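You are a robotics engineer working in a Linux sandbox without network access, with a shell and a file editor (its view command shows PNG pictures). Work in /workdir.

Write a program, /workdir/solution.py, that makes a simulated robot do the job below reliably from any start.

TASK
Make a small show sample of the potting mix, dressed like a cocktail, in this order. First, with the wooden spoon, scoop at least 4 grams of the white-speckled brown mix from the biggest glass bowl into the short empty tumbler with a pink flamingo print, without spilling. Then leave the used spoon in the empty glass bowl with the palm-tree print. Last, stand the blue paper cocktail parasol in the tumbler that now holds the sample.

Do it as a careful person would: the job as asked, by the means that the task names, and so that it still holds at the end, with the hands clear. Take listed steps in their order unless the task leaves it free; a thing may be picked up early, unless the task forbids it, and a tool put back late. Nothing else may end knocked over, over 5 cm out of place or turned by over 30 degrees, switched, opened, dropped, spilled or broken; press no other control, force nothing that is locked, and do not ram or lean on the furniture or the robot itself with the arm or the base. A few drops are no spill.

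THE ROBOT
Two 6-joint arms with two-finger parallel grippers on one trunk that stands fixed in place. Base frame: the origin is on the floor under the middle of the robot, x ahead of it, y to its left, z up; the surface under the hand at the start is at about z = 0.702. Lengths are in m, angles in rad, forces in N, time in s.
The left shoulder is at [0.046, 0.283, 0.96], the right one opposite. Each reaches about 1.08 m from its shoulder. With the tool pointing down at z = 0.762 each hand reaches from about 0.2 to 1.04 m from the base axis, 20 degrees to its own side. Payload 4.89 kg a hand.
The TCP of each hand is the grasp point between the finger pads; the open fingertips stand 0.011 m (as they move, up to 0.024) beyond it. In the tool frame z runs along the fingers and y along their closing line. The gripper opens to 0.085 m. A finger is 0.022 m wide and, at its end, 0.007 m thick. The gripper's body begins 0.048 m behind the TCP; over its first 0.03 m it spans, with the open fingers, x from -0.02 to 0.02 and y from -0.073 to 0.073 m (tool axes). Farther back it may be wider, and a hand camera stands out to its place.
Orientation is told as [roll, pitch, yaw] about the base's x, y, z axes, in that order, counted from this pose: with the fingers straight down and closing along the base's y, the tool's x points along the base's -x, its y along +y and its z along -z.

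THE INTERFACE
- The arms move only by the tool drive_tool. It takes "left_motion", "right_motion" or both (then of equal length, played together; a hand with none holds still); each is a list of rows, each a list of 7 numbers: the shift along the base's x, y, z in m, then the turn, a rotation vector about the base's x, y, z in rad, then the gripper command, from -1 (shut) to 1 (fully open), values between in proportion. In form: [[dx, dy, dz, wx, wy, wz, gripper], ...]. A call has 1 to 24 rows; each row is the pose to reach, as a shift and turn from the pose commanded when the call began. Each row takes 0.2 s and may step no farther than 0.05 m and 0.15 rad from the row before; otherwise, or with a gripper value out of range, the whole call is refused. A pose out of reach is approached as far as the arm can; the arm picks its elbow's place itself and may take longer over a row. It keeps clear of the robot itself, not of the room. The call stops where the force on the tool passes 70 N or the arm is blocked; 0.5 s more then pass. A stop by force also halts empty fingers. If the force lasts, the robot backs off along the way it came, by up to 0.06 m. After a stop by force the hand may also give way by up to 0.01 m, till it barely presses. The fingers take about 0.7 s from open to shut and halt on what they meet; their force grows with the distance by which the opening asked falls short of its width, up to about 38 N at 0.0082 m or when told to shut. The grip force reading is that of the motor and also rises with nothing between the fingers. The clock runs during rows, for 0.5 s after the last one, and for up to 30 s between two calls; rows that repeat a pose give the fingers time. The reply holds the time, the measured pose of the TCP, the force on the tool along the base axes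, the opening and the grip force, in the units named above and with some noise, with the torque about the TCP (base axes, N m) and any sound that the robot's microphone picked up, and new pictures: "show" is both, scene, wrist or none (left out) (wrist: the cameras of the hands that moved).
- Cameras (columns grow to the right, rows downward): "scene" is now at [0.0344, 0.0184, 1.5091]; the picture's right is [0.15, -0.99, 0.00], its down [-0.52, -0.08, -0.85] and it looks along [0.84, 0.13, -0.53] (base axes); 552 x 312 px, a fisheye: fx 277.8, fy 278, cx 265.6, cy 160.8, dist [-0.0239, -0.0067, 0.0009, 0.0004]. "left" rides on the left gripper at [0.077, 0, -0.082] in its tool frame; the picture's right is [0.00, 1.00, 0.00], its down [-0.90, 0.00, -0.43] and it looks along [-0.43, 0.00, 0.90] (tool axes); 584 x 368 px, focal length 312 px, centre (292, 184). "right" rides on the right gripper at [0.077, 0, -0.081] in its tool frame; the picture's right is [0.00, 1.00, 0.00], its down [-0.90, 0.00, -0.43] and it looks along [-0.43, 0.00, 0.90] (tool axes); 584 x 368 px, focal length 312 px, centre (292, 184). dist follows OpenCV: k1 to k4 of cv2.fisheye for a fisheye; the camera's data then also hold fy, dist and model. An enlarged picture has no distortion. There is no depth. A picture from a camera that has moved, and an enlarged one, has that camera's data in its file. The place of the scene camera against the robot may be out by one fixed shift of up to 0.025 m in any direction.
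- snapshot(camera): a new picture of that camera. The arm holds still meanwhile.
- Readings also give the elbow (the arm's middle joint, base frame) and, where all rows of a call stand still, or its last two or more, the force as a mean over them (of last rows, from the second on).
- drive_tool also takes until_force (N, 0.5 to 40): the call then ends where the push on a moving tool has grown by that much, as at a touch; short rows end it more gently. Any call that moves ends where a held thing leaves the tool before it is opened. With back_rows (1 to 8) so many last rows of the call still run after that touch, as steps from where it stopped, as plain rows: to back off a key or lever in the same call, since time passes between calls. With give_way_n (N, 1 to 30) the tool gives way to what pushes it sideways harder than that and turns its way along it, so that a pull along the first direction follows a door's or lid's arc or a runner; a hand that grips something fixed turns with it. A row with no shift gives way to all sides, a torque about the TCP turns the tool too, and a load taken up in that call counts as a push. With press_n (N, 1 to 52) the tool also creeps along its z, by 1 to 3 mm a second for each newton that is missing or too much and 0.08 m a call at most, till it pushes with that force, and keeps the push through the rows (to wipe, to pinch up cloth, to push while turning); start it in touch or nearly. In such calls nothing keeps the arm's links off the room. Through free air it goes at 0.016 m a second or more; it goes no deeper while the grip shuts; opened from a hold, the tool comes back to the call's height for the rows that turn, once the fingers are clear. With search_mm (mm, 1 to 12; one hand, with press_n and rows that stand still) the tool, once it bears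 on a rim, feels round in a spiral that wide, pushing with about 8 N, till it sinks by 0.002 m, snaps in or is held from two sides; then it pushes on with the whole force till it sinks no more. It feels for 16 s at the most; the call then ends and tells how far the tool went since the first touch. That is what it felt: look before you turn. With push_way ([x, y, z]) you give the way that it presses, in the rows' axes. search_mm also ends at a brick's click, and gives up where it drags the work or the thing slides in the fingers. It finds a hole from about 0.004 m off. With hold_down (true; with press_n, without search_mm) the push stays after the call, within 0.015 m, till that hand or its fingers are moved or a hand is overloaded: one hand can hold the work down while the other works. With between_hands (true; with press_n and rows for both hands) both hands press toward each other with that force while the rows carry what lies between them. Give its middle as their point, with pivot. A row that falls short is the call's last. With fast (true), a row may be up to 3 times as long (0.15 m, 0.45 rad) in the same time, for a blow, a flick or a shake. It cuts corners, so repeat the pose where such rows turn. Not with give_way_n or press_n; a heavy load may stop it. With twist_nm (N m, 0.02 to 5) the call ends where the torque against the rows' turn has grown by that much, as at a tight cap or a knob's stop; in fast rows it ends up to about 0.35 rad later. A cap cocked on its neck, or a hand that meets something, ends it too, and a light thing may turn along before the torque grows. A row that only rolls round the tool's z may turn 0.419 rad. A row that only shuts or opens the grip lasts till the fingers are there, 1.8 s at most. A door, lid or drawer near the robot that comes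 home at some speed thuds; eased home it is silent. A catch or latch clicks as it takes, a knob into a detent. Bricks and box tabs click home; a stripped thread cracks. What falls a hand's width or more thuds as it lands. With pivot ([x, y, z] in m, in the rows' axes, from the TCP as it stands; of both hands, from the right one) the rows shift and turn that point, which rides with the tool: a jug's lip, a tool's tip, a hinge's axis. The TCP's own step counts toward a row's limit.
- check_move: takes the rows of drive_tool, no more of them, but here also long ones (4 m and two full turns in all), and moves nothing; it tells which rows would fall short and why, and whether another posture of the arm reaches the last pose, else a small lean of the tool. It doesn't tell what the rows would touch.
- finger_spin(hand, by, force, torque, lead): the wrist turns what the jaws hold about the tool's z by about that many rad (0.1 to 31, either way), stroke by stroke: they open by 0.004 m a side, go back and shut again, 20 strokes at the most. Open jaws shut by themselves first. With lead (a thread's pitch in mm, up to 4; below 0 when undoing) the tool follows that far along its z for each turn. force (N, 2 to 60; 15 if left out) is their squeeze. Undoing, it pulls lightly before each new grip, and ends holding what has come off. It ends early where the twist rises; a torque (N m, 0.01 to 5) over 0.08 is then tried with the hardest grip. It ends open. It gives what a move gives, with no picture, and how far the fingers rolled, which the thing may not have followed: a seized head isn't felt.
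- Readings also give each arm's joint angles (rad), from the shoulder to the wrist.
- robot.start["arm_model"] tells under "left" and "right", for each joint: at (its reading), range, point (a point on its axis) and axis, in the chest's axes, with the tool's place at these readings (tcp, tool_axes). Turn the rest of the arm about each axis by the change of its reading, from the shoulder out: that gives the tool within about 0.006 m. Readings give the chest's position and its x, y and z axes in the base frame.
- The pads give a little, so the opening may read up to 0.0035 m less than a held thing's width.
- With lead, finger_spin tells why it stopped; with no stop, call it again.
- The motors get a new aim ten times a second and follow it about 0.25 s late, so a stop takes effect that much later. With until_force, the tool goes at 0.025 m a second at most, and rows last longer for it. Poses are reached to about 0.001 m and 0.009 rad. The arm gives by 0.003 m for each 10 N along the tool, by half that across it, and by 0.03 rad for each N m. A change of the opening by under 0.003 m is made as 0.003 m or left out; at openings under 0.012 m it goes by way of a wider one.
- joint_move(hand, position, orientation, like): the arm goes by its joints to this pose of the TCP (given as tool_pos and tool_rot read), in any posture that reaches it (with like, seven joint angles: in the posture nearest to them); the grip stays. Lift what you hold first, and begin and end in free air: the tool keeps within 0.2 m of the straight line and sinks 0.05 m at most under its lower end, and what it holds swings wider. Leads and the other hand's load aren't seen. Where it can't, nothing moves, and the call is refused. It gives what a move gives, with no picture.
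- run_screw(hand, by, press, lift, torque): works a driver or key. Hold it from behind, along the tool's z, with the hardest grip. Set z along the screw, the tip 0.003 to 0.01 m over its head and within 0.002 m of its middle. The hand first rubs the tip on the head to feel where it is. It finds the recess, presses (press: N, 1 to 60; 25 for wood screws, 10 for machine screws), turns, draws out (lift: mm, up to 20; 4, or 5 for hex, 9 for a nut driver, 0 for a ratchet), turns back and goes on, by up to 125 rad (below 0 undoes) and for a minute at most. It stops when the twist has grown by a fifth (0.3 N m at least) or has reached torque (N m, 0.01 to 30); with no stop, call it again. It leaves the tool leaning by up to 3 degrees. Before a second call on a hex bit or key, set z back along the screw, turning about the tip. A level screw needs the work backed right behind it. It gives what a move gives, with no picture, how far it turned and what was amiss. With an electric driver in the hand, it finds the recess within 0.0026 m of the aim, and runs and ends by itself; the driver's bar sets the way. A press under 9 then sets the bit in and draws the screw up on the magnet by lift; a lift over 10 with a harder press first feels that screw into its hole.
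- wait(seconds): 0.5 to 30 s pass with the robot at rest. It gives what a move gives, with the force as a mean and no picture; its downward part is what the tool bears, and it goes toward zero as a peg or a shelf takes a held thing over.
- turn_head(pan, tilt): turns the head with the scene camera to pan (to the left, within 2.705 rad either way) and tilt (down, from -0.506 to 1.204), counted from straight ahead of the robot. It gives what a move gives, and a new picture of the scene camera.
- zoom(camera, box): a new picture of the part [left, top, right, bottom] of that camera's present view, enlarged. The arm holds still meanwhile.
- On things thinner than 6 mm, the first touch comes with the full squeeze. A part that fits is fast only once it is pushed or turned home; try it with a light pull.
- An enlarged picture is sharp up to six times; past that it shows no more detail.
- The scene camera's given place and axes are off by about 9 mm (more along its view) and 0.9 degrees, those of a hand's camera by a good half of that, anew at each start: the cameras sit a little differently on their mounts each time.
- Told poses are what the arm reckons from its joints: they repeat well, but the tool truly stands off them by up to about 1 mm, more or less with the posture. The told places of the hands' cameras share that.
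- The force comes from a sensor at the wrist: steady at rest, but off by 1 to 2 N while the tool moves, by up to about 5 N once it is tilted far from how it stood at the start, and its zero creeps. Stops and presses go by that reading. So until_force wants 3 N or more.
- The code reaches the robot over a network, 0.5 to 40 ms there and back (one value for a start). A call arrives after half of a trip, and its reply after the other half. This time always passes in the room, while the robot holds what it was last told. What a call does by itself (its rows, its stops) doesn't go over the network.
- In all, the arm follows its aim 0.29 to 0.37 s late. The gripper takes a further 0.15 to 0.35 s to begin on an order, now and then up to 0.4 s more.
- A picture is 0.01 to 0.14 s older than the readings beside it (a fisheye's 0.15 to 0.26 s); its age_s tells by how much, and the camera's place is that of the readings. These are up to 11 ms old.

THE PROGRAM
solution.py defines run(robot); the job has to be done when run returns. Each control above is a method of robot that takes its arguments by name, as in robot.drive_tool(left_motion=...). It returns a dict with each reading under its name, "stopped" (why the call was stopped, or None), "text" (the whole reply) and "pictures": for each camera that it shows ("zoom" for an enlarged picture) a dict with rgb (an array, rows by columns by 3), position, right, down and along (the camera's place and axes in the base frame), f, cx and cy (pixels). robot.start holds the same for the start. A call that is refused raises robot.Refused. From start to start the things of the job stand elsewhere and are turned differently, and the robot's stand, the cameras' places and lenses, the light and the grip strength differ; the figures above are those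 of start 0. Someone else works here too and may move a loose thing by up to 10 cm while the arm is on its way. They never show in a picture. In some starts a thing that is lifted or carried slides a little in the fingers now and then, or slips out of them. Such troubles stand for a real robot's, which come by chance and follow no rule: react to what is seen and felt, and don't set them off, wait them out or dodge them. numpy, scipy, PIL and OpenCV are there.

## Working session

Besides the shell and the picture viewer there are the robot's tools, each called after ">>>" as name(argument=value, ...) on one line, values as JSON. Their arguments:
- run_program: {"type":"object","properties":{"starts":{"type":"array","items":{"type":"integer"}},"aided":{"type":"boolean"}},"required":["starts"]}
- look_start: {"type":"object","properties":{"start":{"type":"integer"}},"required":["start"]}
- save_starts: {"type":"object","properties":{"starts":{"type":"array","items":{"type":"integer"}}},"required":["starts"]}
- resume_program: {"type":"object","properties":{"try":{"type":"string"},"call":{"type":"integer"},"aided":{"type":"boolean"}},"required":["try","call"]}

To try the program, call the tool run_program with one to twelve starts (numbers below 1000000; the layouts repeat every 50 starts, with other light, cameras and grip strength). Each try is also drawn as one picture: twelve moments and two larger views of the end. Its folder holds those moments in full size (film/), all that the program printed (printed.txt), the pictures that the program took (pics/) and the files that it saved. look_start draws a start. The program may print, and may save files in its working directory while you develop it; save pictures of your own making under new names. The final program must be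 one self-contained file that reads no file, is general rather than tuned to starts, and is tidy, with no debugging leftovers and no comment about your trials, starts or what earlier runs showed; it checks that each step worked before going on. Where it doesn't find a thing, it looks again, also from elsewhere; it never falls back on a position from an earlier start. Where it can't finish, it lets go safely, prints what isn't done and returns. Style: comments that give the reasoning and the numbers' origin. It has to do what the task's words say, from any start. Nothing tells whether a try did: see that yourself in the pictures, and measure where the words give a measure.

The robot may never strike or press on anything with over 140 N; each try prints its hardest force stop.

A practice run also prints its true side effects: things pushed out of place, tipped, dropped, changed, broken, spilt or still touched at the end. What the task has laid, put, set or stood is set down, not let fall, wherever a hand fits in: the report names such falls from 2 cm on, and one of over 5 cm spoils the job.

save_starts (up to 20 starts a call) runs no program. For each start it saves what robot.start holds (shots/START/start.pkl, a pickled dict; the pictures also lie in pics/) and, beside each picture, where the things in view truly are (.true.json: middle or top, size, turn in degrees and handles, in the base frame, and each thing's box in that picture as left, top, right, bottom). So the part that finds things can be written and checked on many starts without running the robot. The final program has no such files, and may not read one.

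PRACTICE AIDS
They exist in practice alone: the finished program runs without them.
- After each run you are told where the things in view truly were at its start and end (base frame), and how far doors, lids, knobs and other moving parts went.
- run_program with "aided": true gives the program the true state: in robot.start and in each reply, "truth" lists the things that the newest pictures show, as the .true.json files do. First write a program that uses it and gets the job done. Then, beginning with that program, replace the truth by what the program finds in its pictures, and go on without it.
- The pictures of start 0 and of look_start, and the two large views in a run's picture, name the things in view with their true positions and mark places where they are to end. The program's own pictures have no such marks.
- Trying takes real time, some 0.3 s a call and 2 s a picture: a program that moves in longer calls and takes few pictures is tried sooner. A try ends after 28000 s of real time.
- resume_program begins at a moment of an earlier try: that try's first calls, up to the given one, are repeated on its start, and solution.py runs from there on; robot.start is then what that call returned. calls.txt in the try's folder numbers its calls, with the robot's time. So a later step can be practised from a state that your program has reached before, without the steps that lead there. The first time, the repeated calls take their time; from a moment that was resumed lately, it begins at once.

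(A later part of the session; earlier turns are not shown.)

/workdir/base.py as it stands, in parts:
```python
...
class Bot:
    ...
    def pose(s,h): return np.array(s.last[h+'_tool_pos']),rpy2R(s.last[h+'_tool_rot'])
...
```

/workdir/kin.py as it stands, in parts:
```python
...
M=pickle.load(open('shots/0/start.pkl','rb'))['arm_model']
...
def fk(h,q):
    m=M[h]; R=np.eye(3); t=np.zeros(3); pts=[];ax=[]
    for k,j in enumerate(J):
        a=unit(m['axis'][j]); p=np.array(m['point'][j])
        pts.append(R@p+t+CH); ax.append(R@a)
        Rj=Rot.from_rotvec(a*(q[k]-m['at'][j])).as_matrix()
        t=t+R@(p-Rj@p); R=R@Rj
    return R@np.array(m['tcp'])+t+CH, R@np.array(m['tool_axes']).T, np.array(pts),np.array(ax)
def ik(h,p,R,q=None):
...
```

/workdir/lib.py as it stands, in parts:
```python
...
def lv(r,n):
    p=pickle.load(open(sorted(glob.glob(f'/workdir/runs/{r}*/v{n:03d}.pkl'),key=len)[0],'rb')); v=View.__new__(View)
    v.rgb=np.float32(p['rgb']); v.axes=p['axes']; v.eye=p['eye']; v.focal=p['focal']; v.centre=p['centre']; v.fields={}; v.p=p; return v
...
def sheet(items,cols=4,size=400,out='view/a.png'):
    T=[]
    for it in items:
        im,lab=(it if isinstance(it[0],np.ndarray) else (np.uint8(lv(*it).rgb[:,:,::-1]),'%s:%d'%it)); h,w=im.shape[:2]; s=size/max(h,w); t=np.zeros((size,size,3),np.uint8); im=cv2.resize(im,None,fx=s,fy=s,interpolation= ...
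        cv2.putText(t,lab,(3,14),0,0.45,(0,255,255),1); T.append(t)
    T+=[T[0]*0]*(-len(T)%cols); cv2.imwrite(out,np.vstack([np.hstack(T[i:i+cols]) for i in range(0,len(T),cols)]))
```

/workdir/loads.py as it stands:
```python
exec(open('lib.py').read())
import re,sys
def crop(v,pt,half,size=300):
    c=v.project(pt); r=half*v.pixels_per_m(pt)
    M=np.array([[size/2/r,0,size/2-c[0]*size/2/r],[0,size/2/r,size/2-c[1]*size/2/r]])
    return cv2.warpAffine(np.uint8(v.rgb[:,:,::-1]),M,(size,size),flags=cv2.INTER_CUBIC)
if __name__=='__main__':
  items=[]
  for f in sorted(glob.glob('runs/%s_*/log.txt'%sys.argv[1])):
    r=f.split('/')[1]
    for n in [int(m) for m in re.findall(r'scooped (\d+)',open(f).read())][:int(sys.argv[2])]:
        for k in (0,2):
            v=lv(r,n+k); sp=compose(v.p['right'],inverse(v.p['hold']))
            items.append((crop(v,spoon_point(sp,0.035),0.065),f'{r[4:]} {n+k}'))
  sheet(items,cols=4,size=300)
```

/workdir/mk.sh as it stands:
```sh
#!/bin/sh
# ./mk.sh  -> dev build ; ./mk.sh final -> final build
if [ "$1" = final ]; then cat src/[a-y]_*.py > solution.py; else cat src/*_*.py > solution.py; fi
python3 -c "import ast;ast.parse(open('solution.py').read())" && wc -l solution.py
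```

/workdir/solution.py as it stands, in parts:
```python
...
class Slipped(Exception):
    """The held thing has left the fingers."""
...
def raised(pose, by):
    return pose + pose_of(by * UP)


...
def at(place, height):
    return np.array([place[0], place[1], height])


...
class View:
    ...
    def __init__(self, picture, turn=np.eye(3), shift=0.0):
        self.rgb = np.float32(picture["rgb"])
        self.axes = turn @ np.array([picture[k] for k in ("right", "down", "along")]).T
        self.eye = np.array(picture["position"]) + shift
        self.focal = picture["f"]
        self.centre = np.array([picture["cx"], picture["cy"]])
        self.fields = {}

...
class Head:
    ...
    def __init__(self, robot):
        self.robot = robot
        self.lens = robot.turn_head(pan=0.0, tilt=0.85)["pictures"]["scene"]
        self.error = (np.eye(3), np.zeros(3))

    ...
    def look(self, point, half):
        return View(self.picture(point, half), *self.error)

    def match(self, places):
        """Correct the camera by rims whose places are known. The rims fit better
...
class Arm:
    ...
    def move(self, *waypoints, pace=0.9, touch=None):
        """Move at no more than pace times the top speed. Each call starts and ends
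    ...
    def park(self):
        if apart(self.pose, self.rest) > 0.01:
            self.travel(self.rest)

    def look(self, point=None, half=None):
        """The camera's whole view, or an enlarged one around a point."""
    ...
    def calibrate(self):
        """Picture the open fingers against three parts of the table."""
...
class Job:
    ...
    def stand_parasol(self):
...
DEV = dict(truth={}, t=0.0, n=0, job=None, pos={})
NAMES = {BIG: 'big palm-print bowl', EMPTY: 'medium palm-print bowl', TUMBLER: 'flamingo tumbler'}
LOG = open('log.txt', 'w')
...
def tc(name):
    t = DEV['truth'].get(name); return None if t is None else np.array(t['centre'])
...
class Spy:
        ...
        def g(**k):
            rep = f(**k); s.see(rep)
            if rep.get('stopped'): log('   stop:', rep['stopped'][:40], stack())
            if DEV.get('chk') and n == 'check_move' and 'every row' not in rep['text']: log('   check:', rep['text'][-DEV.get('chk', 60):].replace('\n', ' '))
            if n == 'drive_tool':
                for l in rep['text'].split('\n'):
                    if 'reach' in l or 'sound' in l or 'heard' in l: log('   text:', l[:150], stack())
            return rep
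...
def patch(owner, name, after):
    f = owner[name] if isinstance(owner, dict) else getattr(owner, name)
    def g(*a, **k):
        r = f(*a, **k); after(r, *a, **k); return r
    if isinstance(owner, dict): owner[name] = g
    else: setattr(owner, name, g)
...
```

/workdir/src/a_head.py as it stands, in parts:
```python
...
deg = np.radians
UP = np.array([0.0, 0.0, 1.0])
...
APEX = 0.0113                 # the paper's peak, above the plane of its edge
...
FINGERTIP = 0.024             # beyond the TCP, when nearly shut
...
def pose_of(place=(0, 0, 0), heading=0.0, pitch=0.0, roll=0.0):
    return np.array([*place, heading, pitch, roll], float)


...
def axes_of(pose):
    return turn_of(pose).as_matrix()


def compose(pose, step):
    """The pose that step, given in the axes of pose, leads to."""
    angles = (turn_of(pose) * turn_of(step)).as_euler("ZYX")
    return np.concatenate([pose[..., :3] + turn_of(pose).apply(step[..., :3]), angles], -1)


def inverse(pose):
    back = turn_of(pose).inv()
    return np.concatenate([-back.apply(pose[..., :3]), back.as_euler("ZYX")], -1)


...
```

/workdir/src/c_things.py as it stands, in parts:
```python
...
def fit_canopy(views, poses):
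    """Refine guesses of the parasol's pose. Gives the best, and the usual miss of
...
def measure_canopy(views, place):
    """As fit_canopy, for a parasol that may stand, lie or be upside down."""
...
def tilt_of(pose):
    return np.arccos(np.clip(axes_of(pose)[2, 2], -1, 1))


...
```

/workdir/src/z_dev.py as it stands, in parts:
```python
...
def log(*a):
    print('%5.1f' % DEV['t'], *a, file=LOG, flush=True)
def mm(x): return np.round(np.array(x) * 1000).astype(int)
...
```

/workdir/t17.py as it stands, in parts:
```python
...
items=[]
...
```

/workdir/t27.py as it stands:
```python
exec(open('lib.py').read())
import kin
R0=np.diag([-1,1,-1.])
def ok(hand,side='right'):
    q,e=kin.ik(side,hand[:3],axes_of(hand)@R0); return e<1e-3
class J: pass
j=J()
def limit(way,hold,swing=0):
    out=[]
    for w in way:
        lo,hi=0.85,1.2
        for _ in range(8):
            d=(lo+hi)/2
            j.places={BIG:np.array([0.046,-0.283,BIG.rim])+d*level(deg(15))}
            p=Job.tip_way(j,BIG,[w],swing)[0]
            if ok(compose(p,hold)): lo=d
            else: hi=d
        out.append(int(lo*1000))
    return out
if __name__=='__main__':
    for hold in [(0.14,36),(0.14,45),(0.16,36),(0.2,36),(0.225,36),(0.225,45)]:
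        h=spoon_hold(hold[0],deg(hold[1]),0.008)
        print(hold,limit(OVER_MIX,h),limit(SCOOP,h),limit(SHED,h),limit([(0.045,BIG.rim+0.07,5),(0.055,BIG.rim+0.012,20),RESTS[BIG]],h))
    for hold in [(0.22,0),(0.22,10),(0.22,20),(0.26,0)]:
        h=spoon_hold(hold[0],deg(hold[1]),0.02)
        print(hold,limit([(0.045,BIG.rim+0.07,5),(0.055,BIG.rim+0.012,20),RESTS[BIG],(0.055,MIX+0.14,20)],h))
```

>>> run_program(starts=[102,21], aided=true)

```text
start 102: the program ran to its end; ended at 288 s after 596 calls; force stops 0; side effects: none; picture: runs/066_start102/film.png
truly, at the start (base frame, m): wooden spoon middle [0.595, -0.165, 0.71], turned 88.0 degrees; big palm-print bowl middle [0.95, -0.106, 0.758], turned -90.0 degrees; flamingo tumbler middle [0.448, 0.01, 0.745], turned -57.0 degrees; medium palm-print bowl middle [0.725, -0.175, 0.742], turned -85.0 degrees; paper cocktail parasol middle [0.971, 0.119, 0.83], turned -85.0 degrees; small flamingo bowl middle [0.76, 0.195, 0.738], turned -35.0 degrees; plain glass tumbler middle [0.665, 0.325, 0.745], turned -20.0 degrees; flour scoop middle [0.615, 0.13, 0.723], turned -86.0 degrees; palm-print tumbler middle [0.79, 0.335, 0.745], turned 0.0 degrees; small nursery pot middle [0.645, -0.42, 0.744], turned -90.0 degrees; small palm-print bowl middle [0.775, 0.025, 0.738], turned -70.0 degrees; flamingo stirrer middle [0.988, 0.129, 0.808], turned -89.0 degrees; potted climbing plant middle [0.84, -0.37, 0.815], turned -90.0 degrees; potted tradescantia middle [0.959, 0.258, 0.863], turned -90.0 degrees
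truly, at the end (base frame, m): wooden spoon middle [0.595, -0.165, 0.71], turned 88.0 degrees; big palm-print bowl middle [0.95, -0.106, 0.758], turned -90.0 degrees; flamingo tumbler middle [0.448, 0.01, 0.745], turned -57.0 degrees; medium palm-print bowl middle [0.725, -0.175, 0.742], turned -85.0 degrees; paper cocktail parasol middle [0.414, 0.175, 0.72], turned 149.0 degrees; flour scoop middle [0.615, 0.13, 0.723], turned -86.0 degrees; plain glass tumbler middle [0.665, 0.325, 0.745], turned -20.0 degrees; left table drawer middle [0.505, 0.007, 0.597], slid to 0.0 (shut 0.0, open 0.3); small flamingo bowl middle [0.76, 0.195, 0.738], turned -35.0 degrees; palm-print tumbler middle [0.79, 0.335, 0.745], turned 0.0 degrees; small palm-print bowl middle [0.775, 0.025, 0.738], turned -70.0 degrees
truly, parts that move: pull-out reading board slides from 0 (shut) to 150 (open) mm: 150 at the start, 150 to 150 on the way, 150 at the end; left table drawer slides from 0 (shut) to 300 (open) mm: 0 at the start, 0 to 0 on the way, 0 at the end
h -0.9 miss 0.1; h -0.6 miss 0.2; h 0.2 miss 0.1; K laid
h 5.4 miss 0.1; missed
h 2.0 miss 0.1; missed
h 1.6 miss 0.3; missed
h 0.9 miss 0.1; h 0.9 miss 0.1; h 0.5 miss 0.2; K laid
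h 0.4 miss 0.1; h 0.8 miss 0.1; h 0.6 miss 0.1; K laid
h 0.3 miss 0.1; h 0.1 miss 0.1; h 1.3 miss 0.1; K laid

start 21: the program ran to its end; ended at 241 s after 479 calls; force stops 0; side effects: parasol is still touched; picture: runs/066_start21/film.png
truly, at the start (base frame, m): wooden spoon middle [0.495, -0.115, 0.71], turned 88.0 degrees; big palm-print bowl middle [0.85, -0.056, 0.758], turned -90.0 degrees; flamingo tumbler middle [0.321, -0.015, 0.745], turned -104.0 degrees; medium palm-print bowl middle [0.625, -0.125, 0.742], turned -85.0 degrees; paper cocktail parasol middle [0.871, 0.169, 0.83], turned -85.0 degrees; potted climbing plant middle [0.74, -0.32, 0.815], turned -90.0 degrees; small nursery pot middle [0.545, -0.37, 0.744], turned -90.0 degrees; small flamingo bowl middle [0.66, 0.245, 0.738], turned -35.0 degrees; flour scoop middle [0.515, 0.18, 0.723], turned -86.0 degrees; small palm-print bowl middle [0.675, 0.075, 0.738], turned -70.0 degrees; kitchen scale middle [0.585, -0.575, 0.711], turned -90.0 degrees; flamingo stirrer middle [0.888, 0.179, 0.808], turned -89.0 degrees; plain glass tumbler middle [0.565, 0.375, 0.745], turned -20.0 degrees; spotted paper straw middle [0.892, 0.165, 0.825], turned -88.0 degrees; flamingo tumbler middle [0.929, -0.21, 0.745], turned -90.0 degrees; palm-print tumbler middle [0.69, 0.385, 0.745], turned 0.0 degrees
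truly, at the end (base frame, m): wooden spoon middle [0.495, -0.115, 0.71], turned 88.0 degrees; big palm-print bowl middle [0.85, -0.056, 0.758], turned -90.0 degrees; flamingo tumbler middle [0.321, -0.015, 0.745], turned -104.0 degrees; medium palm-print bowl middle [0.625, -0.125, 0.742], turned -85.0 degrees; paper cocktail parasol middle [0.4, 0.114, 1.008], turned -143.0 degrees; flour scoop middle [0.515, 0.18, 0.723], turned -86.0 degrees; small palm-print bowl middle [0.675, 0.075, 0.738], turned -70.0 degrees; small flamingo bowl middle [0.66, 0.245, 0.738], turned -35.0 degrees; plain glass tumbler middle [0.552, 0.377, 0.745], turned -19.0 degrees; left table drawer middle [0.405, 0.057, 0.597], slid to 0.0 (shut 0.0, open 0.3); small nursery pot middle [0.545, -0.37, 0.744], turned -90.0 degrees; kitchen scale tare button middle [0.499, -0.63, 0.721], slid to -0.0 (shut 0.0, open 0.002)
truly, parts that move: pull-out reading board slides from 0 (shut) to 150 (open) mm: 150 at the start, 150 to 150 on the way, 150 at the end; left table drawer slides from 0 (shut) to 300 (open) mm: 0 at the start, 0 to 0 on the way, 0 at the end; kitchen scale tare button slides from 0 (shut) to 2 (open) mm: -0 at the start, -0 to -0 on the way, -0 at the end
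h -0.2 miss 0.1; h 0.1 miss 0.1; h 3.4 miss 0.1; K laid
h 0.8 miss 0.1; h 0.5 miss 0.1; h 0.8 miss 0.1; K laid
h 1.2 miss 0.1; missed
h 1.1 miss 0.1; missed
h 1.0 miss 0.1; h 1.4 miss 0.1; LOST
h -45.0 miss 0.1; LOST
h -50.5 miss 0.1; h -50.6 miss 0.1;   File "solution.py", line 691, in drive
    raise GiveUp(f"the {self.side} arm stopped short ({stopped or 'out of reach'})")
<run_path>.GiveUp: the left arm stopped short (stopped in row 21 (left hand): the arm was blocked (forearm on something outside); the commanded pose is now the measured one)
```

```bash
cd /workdir && grep -E "easiest 1|easiest [25] \(|taken|MOVED|stop|text" runs/066_start21/log.txt | cut -c1-210 | awk '$1>150' | awk '!($2=="easiest" && $3=="2" && seen[$1]++)' | tail -40
```

```text
164.4 parasol taken False 0.0199 
173.3   easiest 2 (array([-6, -2, 35]), array([ 37.5, -55.1,   7. ]))
189.8 parasol taken True 0.0032 [-2  0 -1]
189.8   easiest 1 (array([ 6,  0, 35]), array([-0., 14., -0.]))
196.7    stop: stopped in row 14 (left hand): the held  
196.7    text: heard: thud 
200.1   easiest 5 (array([-14,  -8, -38]), array([-30.2,  31. ,   1.4]))
212.6    stop: stopped in row 6 (left hand): the held t take_parasol
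216.3   easiest 5 (array([ -5,  -8, -55]), array([-53.7, -22.4, -16.4]))
229.6 parasol taken True 0.004 [-1  0  0]
229.6   easiest 1 (array([ -2,   9, -55]), array([ -75.,   50., -180.]))
240.6    * MOVED plain glass tumbler [-13   2   0] tilt 0 
240.6    stop: stopped in row 21 (left hand): the arm w 
    raise GiveUp(f"the {self.side} arm stopped short ({stopped or 'out of reach'})")
<run_path>.GiveUp: the left arm stopped short (stopped in row 21 (left hand): the arm was blocked (forearm on something outside); the commanded pose is now the measured one)
```

View /workdir/runs/066_start21/film.png

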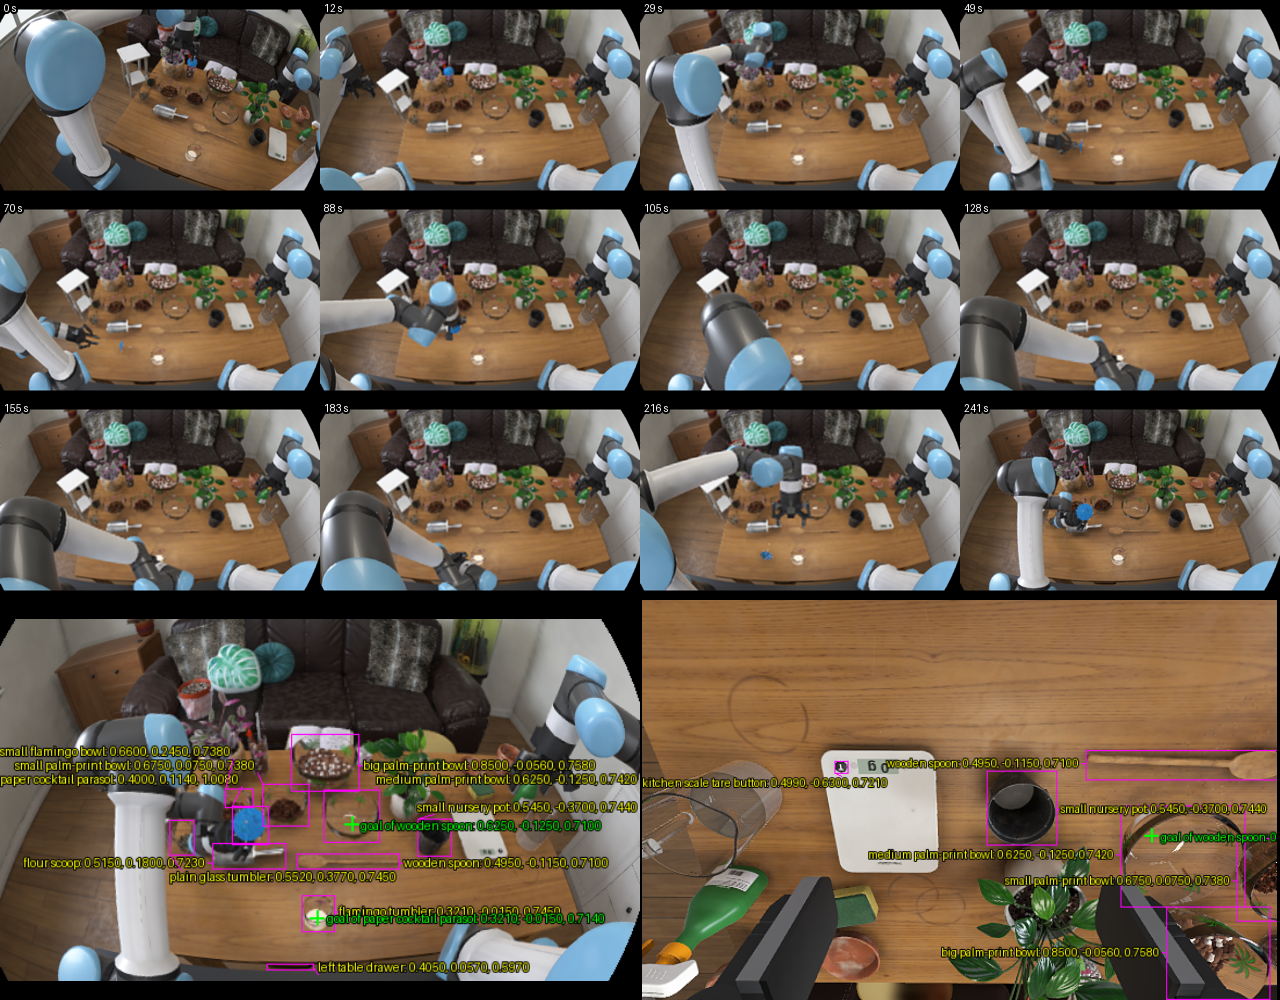

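```bash
cd /workdir && awk '$1>196 && $1<217' runs/066_start21/log.txt | cut -c1-170; grep -n "drive_tool\|zoom" runs/066_start21/calls.txt | awk '$2>205 && $2<214' | tr '\n' ';'; python3 - <<'E'
exec(open('loads.py').read().split("if __name__")[0])
fs=sorted(glob.glob('runs/066_start21/v*.pkl'))
ns=[n for n in range(1,len(fs)+1) if 205<lv('066_start21',n).p['t']<215.5]; print(ns)
for n in ns: v=lv('066_start21',n); print(n,v.p['t'],v.p['left'],v.p['truth']['paper cocktail parasol']['centre'])
sheet([('066_start21',n) for n in ns],cols=3,size=400)
E
```

```text
196.7    stop: stopped in row 14 (left hand): the held  
196.7    text: heard: thud 
200.1   canopy 46 2 [362 139 729] 69.0 70 miss 0.2 [-2 -1  0]
200.1   canopy 46 2 [362 139 729] 111.0 70 miss 0.2 [-3  1 65]
200.1   easiest 2 None
200.1   easiest 5 None
200.1   easiest 5 (array([-14,  -8, -38]), array([-30.2,  31. ,   1.4]))
205.0   canopy 48 1 [361 140 725] 69.0 70 miss 0.1 [-6 -3  0]
205.0   canopy 48 1 [361 140 725] 69.0 70 miss 0.1 [-6 -3  0]
206.1   canopy 49 1 [363 139 730] 69.0 70 miss 0.1 [-1 -1  0]
206.1   canopy 49 2 [363 139 730] 67.3 70 miss 0.2 [-3 -1  0]
207.2   canopy 50 1 [363 139 730] 67.3 70 miss 0.0 [-2 -1  0]
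207.2   canopy 50 3 [363 139 730] 67.5 70 miss 0.1 [-2 -1  0]
210.8   canopy 51 1 [363 140 730] 67.5 70 miss 0.1 [-3 -1  1]
212.6    stop: stopped in row 6 (left hand): the held t take_parasol
216.3   canopy 53 2 [340 152 718] 149.5 148 miss 0.2 [ 2  0 -1]
216.3   canopy 53 2 [340 152 718] 30.5 148 miss 0.2 [ 2  0 65]
216.3   easiest 5 (array([ -5,  -8, -55]), array([-53.7, -22.4, -16.4]))
429:429 206.1 s drive_tool;430:430 206.1 s zoom;432:432 207.2 s drive_tool;433:433 207.3 s zoom;435:435 208.8 s drive_tool;436:436 210.8 s drive_tool;437:437 210.8 s zoom;439:439 212.6 s drive_tool;[49, 50, 51, 52]
49 206.1 [ 0.422  0.102  0.779 -0.527  0.541  0.024] [0.389, 0.123, 0.72]
50 207.2 [ 0.407  0.111  0.748 -0.527  0.571  0.026] [0.389, 0.123, 0.72]
51 210.8 [ 0.398  0.118  0.731 -0.536  0.57   0.026] [0.389, 0.124, 0.721]
52 214.7 [0.401 0.139 0.974 0.    0.398 0.002] [0.356, 0.143, 0.745]
```

View /workdir/view/a.png

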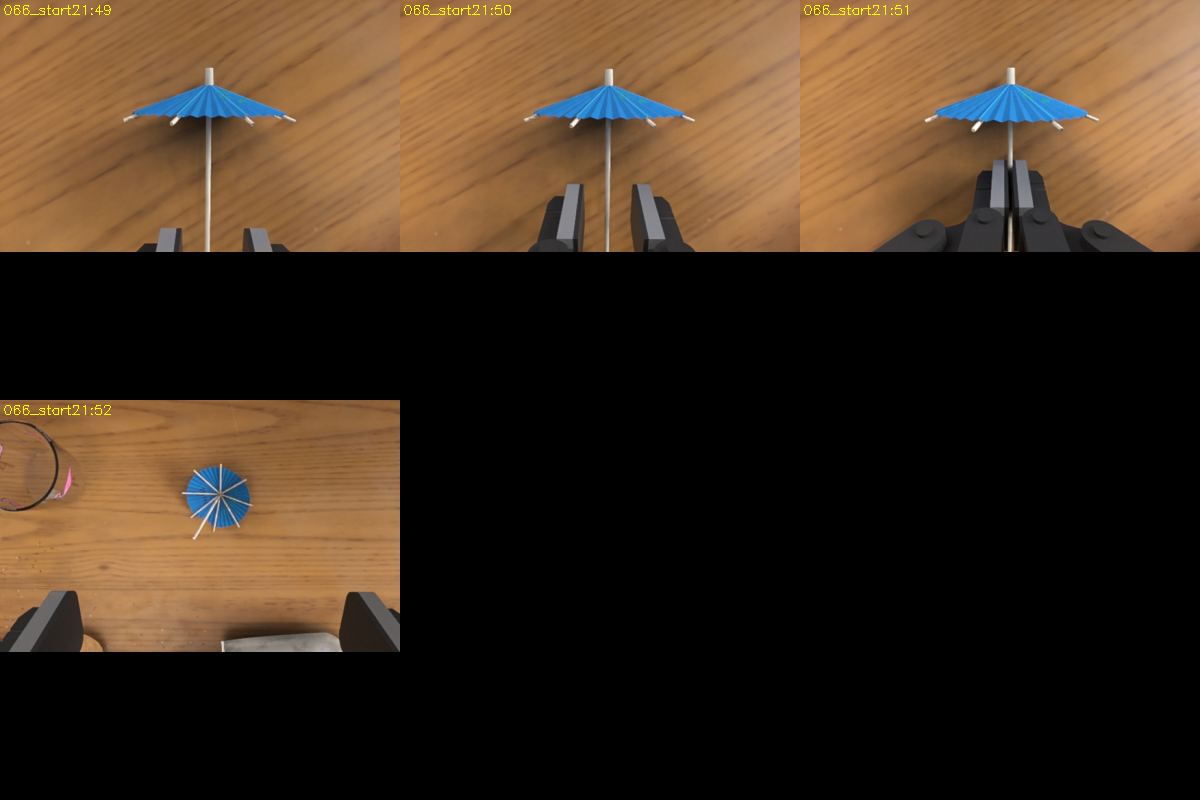

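```bash
cd /workdir && awk '$2>195 && $2<198' runs/066_start21/calls.txt | tr '\n' ';'; cat > exp_fin.py <<'E'

def run(robot):
    spy = Spy(robot)
    j = Job.__new__(Job); DEV['job'] = j
    start = pickle.load(open('/workdir/shots/0/start.pkl', 'rb')) if False else None
    spy.start = dict(robot.start); spy.start['pictures'] = {s: robot.snapshot(camera=s)['pictures'][s] for s in ('left', 'right')}
    Job.__init__(j, spy); arm = j.left
    patch(Job, 'take_parasol', lambda r, s, p, slack: print('miss' if r is None else 'S' if r[2] < 0 else 'L' if abs(r[4]) > 0.1 else 'K', end=' '))
    patch(Job, 'set_parasol', lambda r, s, *a: print('set', end=' '))
    patch(Job, 'lay_parasol', lambda r, s, *a: print('laid', end=' '))
    Slipped.__init__ = lambda s: print('LOST@%d z%.2f' % (DEV['t'], arm.pose[2]), end=' ')
    try:
        arm.move(raised(arm.pose, max(0.001, 0.97 - arm.pose[2]))); arm.park()
        arm.calibrate(); j.right.park()
        j.head.look(np.array([0.6, -0.05, 0.75]), 0.4)
        j.places = {g: at(tc(n), g.rim) for g, n in NAMES.items()}; j.head.match(j.places)
        j.stand_parasol(); print('ok')
    except Exception: traceback.print_exc(file=LOG); print(traceback.format_exc()[-300:])
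E
./mk.sh && cat exp_fin.py >> solution.py
```

```text
370 196.7 s drive_tool;371 196.7 s check_move;372 196.7 s check_move;373 196.7 s check_move;374 196.8 s check_move;1489 solution.py
```

>>> resume_program(try="066_start21", call=439, aided=true)

```text
start 21: the program ran to its end; ended at 316 s after 250 calls; force stops 0; side effects: none; picture: runs/067_start21/film.png
truly, at the start (base frame, m): wooden spoon middle [0.495, -0.115, 0.71], turned 88.0 degrees; big palm-print bowl middle [0.85, -0.056, 0.758], turned -90.0 degrees; flamingo tumbler middle [0.321, -0.015, 0.745], turned -104.0 degrees; medium palm-print bowl middle [0.625, -0.125, 0.742], turned -85.0 degrees; paper cocktail parasol middle [0.871, 0.169, 0.83], turned -85.0 degrees; potted climbing plant middle [0.74, -0.32, 0.815], turned -90.0 degrees; small nursery pot middle [0.545, -0.37, 0.744], turned -90.0 degrees; small flamingo bowl middle [0.66, 0.245, 0.738], turned -35.0 degrees; flour scoop middle [0.515, 0.18, 0.723], turned -86.0 degrees; small palm-print bowl middle [0.675, 0.075, 0.738], turned -70.0 degrees; kitchen scale middle [0.585, -0.575, 0.711], turned -90.0 degrees; flamingo stirrer middle [0.888, 0.179, 0.808], turned -89.0 degrees; plain glass tumbler middle [0.565, 0.375, 0.745], turned -20.0 degrees; spotted paper straw middle [0.892, 0.165, 0.825], turned -88.0 degrees; flamingo tumbler middle [0.929, -0.21, 0.745], turned -90.0 degrees; palm-print tumbler middle [0.69, 0.385, 0.745], turned 0.0 degrees
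truly, at the end (base frame, m): wooden spoon middle [0.495, -0.115, 0.71], turned 88.0 degrees; big palm-print bowl middle [0.85, -0.056, 0.758], turned -90.0 degrees; flamingo tumbler middle [0.321, -0.015, 0.745], turned -104.0 degrees; medium palm-print bowl middle [0.625, -0.125, 0.742], turned -85.0 degrees; paper cocktail parasol middle [0.298, -0.028, 0.76], turned -56.0 degrees; small nursery pot middle [0.545, -0.37, 0.744], turned -90.0 degrees; plain glass tumbler middle [0.565, 0.375, 0.745], turned -20.0 degrees; kitchen scale tare button middle [0.499, -0.63, 0.721], slid to -0.0 (shut 0.0, open 0.002)
truly, parts that move: left table drawer slides from 0 (shut) to 300 (open) mm: 0 at the start, 0 to 0 on the way, 0 at the end; kitchen scale tare button slides from 0 (shut) to 2 (open) mm: -0 at the start, -0 to -0 on the way, -0 at the end
S laid L set ok
```

```bash
cd /workdir && cat runs/063_start102/printed.txt | cut -c1-300; python3 - <<'E'
exec(open('loads.py').read().split("if __name__")[0])
import json
T={int(l.split()[0]):float(l.split()[1]) for l in open('runs/057_start21/calls.txt') if l[0].isdigit()}
items=[]
for f in sorted(glob.glob('runs/057_start21/pics/*_zoom.png')):
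    n=int(f.split('/')[-1][:3])
    if T.get(n,0)<285: continue
    d=json.load(open(f[:-4]+'.json')); p=d['position']
    items.append((cv2.imread(f),'%d %.0fs %s'%(n,T[n],'H' if p[2]>1.4 else '%.2f %.2f %.2f'%tuple(p))))
print(len(items)); sheet(items,cols=8,size=190)
E
```

```text
dropped 1.15 ([0.433, 0.012, 0.756], 26) ok 13 37
dropped 1.15 ([0.454, 0.006, 0.76], 12) ok 11 35
dropped 1.15 ([0.458, 0.009, 0.761], 8) ok 12 35
41
```

View /workdir/view/a.png

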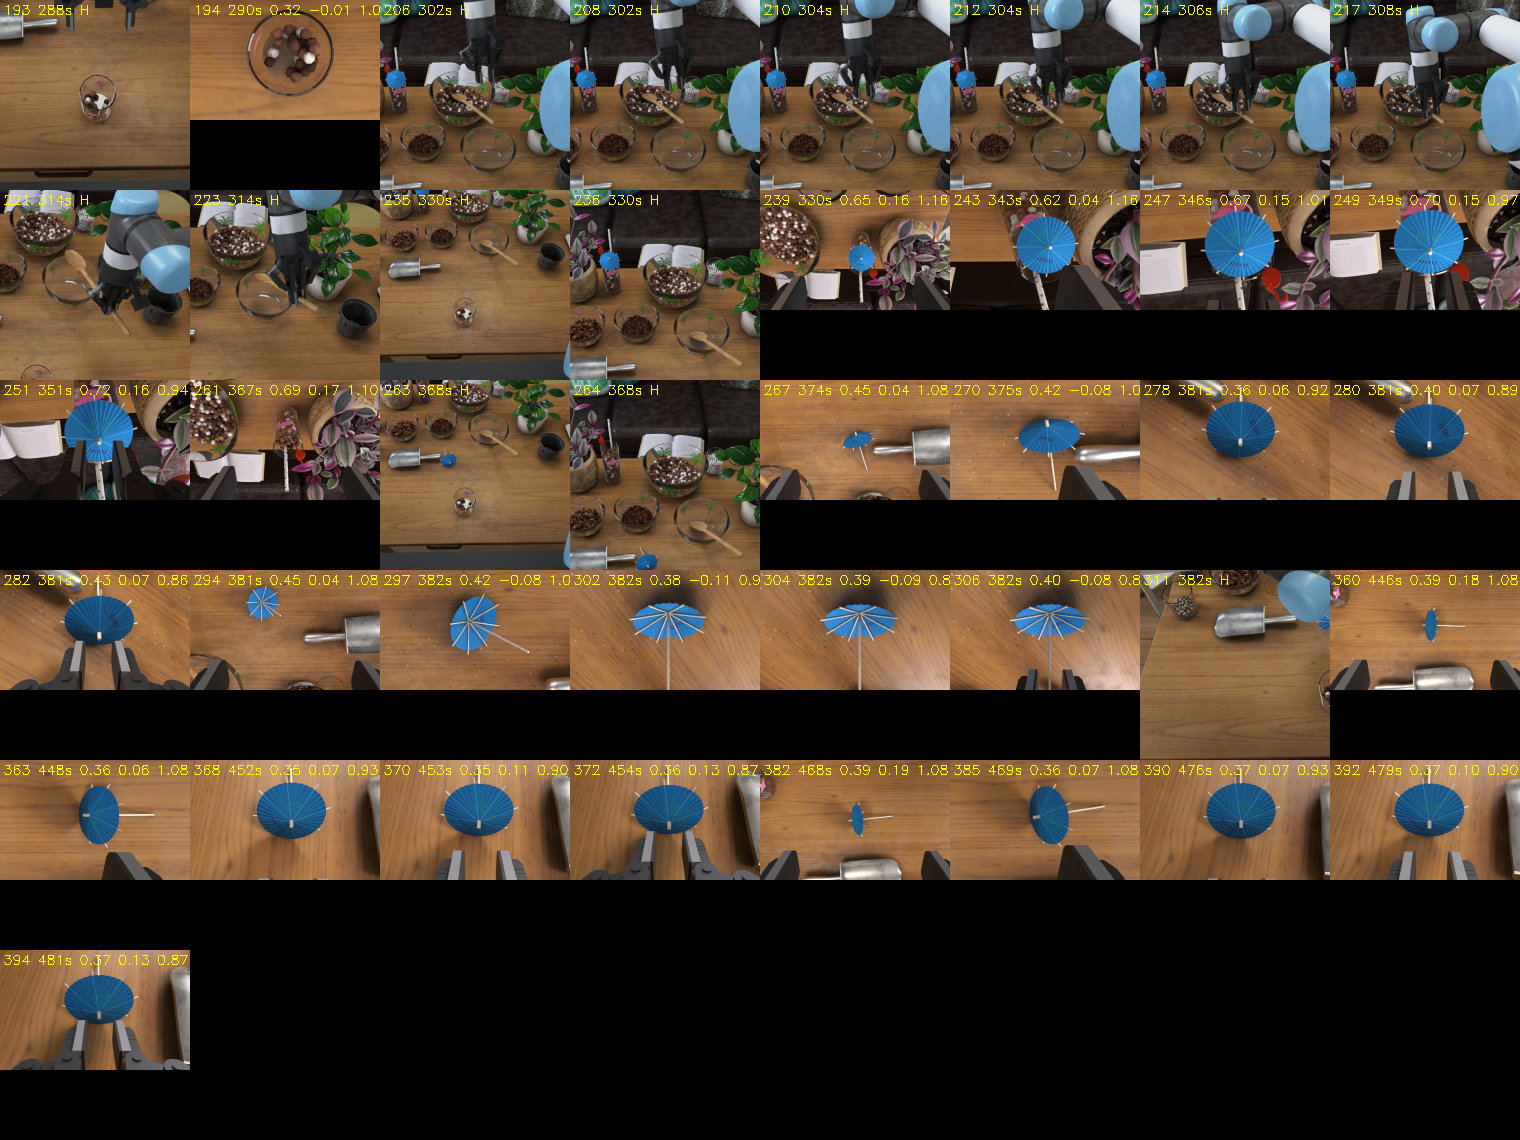

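```bash
cd /workdir && cat > t28.py <<'E'
exec(open('loads.py').read().split("if __name__")[0])
r=sys.argv[1]
fs=sorted(glob.glob(f'runs/{r}/v*.pkl')); V=[lv(r,n) for n in range(1,len(fs)+1)]
L=open(f'runs/{r}/log.txt').read()
items=[]
for i,v in enumerate(V):
    if not v.p['stack'].endswith('take_parasol') or i<3: continue
    prev=V[i-3:i]
    if not all('close_in' in u.p['stack'] for u in prev): continue
    m=re.findall(r'canopy %d 3 \[(.*?)\] ([\d.]+)'%i,L)
    if not m: continue
    place=np.array(m[0][0].split(),float)/1000
    pose,_=measure_canopy(prev[::2],place); pose,_=fit_canopy(prev,[pose])
    if tilt_of(pose)>deg(100): continue
    seen,miss=fit_canopy([v],[pose])
    hand=v.p['left']; ft=lambda p: compose(inverse(p),compose(hand,pose_of(-FINGERTIP*UP)))
    d=(seen[:3]-pose[:3])@axes_of(hand)
    tr=np.array(v.p['truth']['paper cocktail parasol']['centre'])-prev[-1].p['truth']['paper cocktail parasol']['centre']
    print(i+1,'tilt %.0f'%np.degrees(tilt_of(pose)),'before h %.1f'%((ft(pose)[2]-APEX)*1e3),'after %.1f'%((ft(seen)[2]-APEX)*1e3),'moved(hand axes)',mm(d),'truth',mm(tr@axes_of(hand)),'hand',np.degrees(hand[3:]).round(),'lean %.0f'%np.degrees(np.arcsin((axes_of(hand)[:,0]@axes_of(pose)[:,2]))))
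    items+= [(crop(prev[-1],compose(pose,pose_of(APEX*UP))[:3],0.025,240),str(i)),(crop(v,compose(pose,pose_of(APEX*UP))[:3],0.025,240),str(i+1))]
sheet(items,cols=6,size=240)
E
python3 t28.py 066_start21; python3 t28.py 065_start102;  python3 t28.py 066_start102
```

```text
9 tilt 27 before h -0.5 after -0.2 moved(hand axes) [ 0.3  0.3 -0.3] truth [1.4 1.  0.4] hand [  1. -27.   3.] lean 0
19 tilt 70 before h 0.2 after 0.8 moved(hand axes) [ 0.1 -0.5 -0.6] truth [-0.5 -1.2  0.5] hand [ 62.  52. -28.] lean 14
29 tilt 68 before h 0.2 after 1.2 moved(hand axes) [ 0.  -0.1 -1. ] truth [0. 0. 0.] hand [ 14. -50.  29.] lean -14
36 tilt 69 before h 0.3 after 1.1 moved(hand axes) [-0.1  0.5 -0.8] truth [ 0.2  0.7 -0.6] hand [ 15. -50.  29.] lean -14
43 tilt 68 before h 0.4 after 1.0 moved(hand axes) [ 0.3  0.4 -0.5] truth [0.8 0.1 0.6] hand [ 38. -54.   7.] lean -14
51 tilt 68 before h -44.7 after -45.0 moved(hand axes) [-0.4  1.1  0.1] truth [-1.   0.9  0.5] hand [-31.  33.   1.] lean -80
9 tilt 28 before h -1.4 after -0.9 moved(hand axes) [-0.1  0.2 -0.5] truth [ 0.9  1.  -0.5] hand [  1. -28.   3.] lean 0
19 tilt 69 before h -0.1 after 5.4 moved(hand axes) [-3.7  1.1 -4.8] truth [-4.6  1.2 -4.2] hand [ 66.  52. -24.] lean 14
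26 tilt 70 before h -0.9 after 2.0 moved(hand axes) [-1.8  0.3 -2.5] truth [-2.7 -0.7 -0.6] hand [ 65.  53. -24.] lean 14
33 tilt 70 before h 0.6 after 1.6 moved(hand axes) [-0.6  0.9 -0.9] truth [-2.3  2.4  1.4] hand [ 66.  52. -24.] lean 14
40 tilt 69 before h 0.7 after 0.9 moved(hand axes) [-1.8  1.2  0.3] truth [-1.7  1.3  0.7] hand [ 47.  45. -41.] lean 14
50 tilt 70 before h 0.3 after 0.4 moved(hand axes) [-0.3  0.1 -0. ] truth [-0.8  0.2  0.6] hand [-64.  53.  23.] lean 14
60 tilt 69 before h 0.5 after 0.3 moved(hand axes) [-0.8  0.8  0. ] truth [0.4 1.2 0.6] hand [ 56. -50.  28.] lean -14Traceback (most recent call last):
  File "/workdir/t28.py", line 21, in <module>
    sheet(items,cols=6,size=240)
    ~~~~~^^^^^^^^^^^^^^^^^^^^^^^
  File "<string>", line 32, in sheet
IndexError: list index out of range
```

View /workdir/view/a.png

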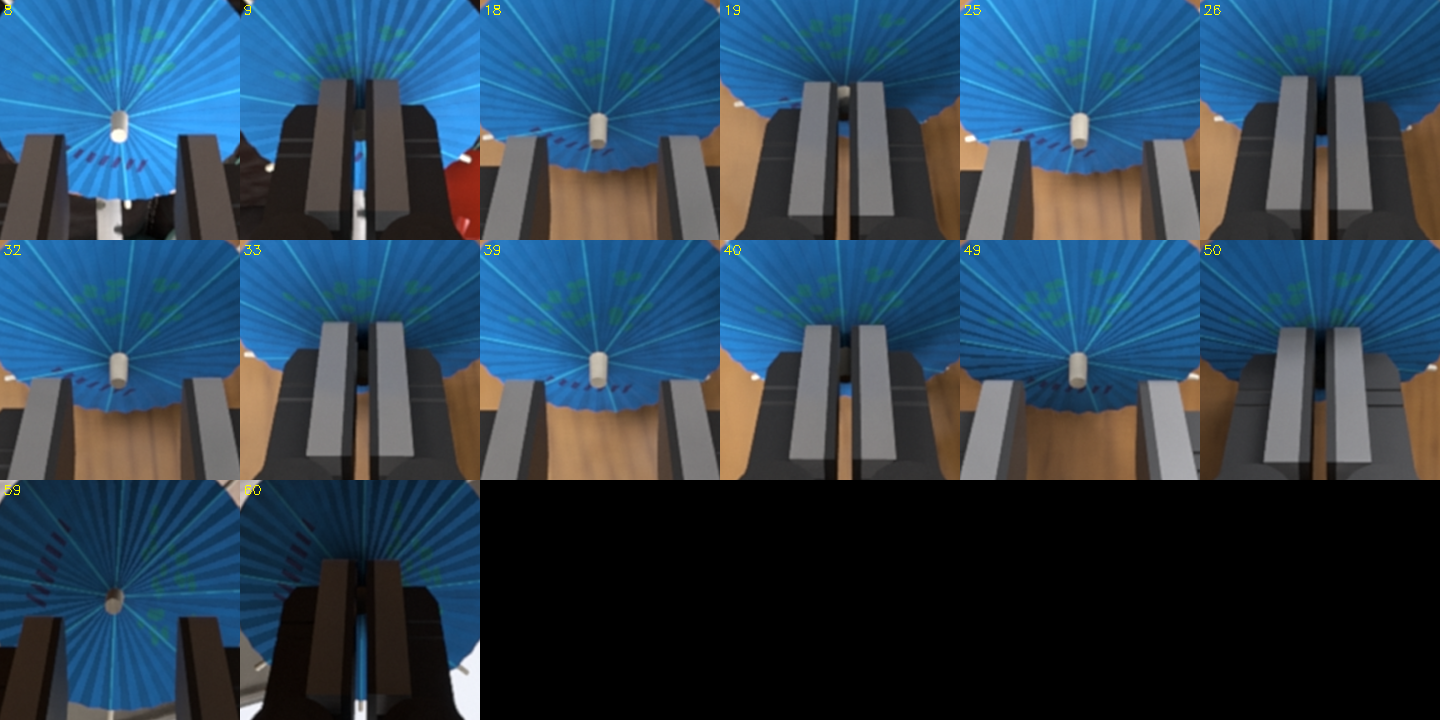

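```bash
cd /workdir && python3 - <<'E'
exec(open('t27.py').read().split("if __name__")[0])
m=kin.M['left']; print(np.array(m['point'])+kin.CH, np.array(m['axis']), np.array(m['tcp'])+kin.CH)
for hand in [pose_of((0.55,0.1,0.745),0,deg(-69)),pose_of((0.55,0.1,0.745),0,deg(69)),pose_of((0.42,0.2,0.745),0,0,deg(-69)),pose_of((0.42,0.2,0.745),0,0,deg(69)),pose_of((0.42,0.2,0.745),deg(24),deg(57),deg(-62)),pose_of((0.40,0.15,0.745),deg(38),deg(-54),deg(7))]:
    q,e=kin.ik('left',hand[:3],axes_of(hand)@R0); p,R,pts,ax=kin.fk('left',q); print(np.degrees(hand[3:]),round(e,3)); print(pts[2:].round(3).tolist())
E
```

```text
[[0.06  0.42  0.96 ]
 [0.046 0.283 0.96 ]
 [0.046 0.283 0.96 ]
 [0.176 0.401 1.369]
 [0.564 0.362 1.329]
 [0.551 0.235 1.329]
 [0.65  0.225 1.229]] [[ 0.     0.    -1.   ]
 [ 0.101  0.995  0.   ]
 [ 0.     0.     0.   ]
 [ 0.101  0.995  0.   ]
 [-0.101 -0.995  0.   ]
 [ 0.995 -0.101  0.001]
 [-0.001  0.     1.   ]] [0.65  0.225 1.087]
[  0. -69.   0.] 0.0
[[0.388, 0.21, 1.131], [0.356, 0.23, 0.741], [0.289, 0.122, 0.741], [0.417, 0.1, 0.796]]
[ 0. 69.  0.] 0.0
[[0.441, 0.316, 1.118], [0.772, 0.232, 0.925], [0.74, 0.109, 0.925], [0.683, 0.1, 0.796]]
[  0.   0. -69.] 0.0
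[[0.304, 0.515, 1.295], [0.306, 0.516, 0.903], [0.355, 0.399, 0.903], [0.42, 0.333, 0.796]]
[ 0.  0. 69.] 0.0
[[0.298, 0.228, 1.255], [0.455, 0.107, 0.916], [0.378, 0.006, 0.916], [0.42, 0.067, 0.796]]
[ 24.  57. -62.] 0.0
[[0.315, 0.526, 1.283], [0.319, 0.528, 0.891], [0.371, 0.412, 0.891], [0.42, 0.337, 0.781]]
[ 38. -54.   7.] 0.0
[[0.246, 0.213, 1.281], [0.289, 0.167, 0.894], [0.197, 0.08, 0.894], [0.321, 0.066, 0.828]]
```

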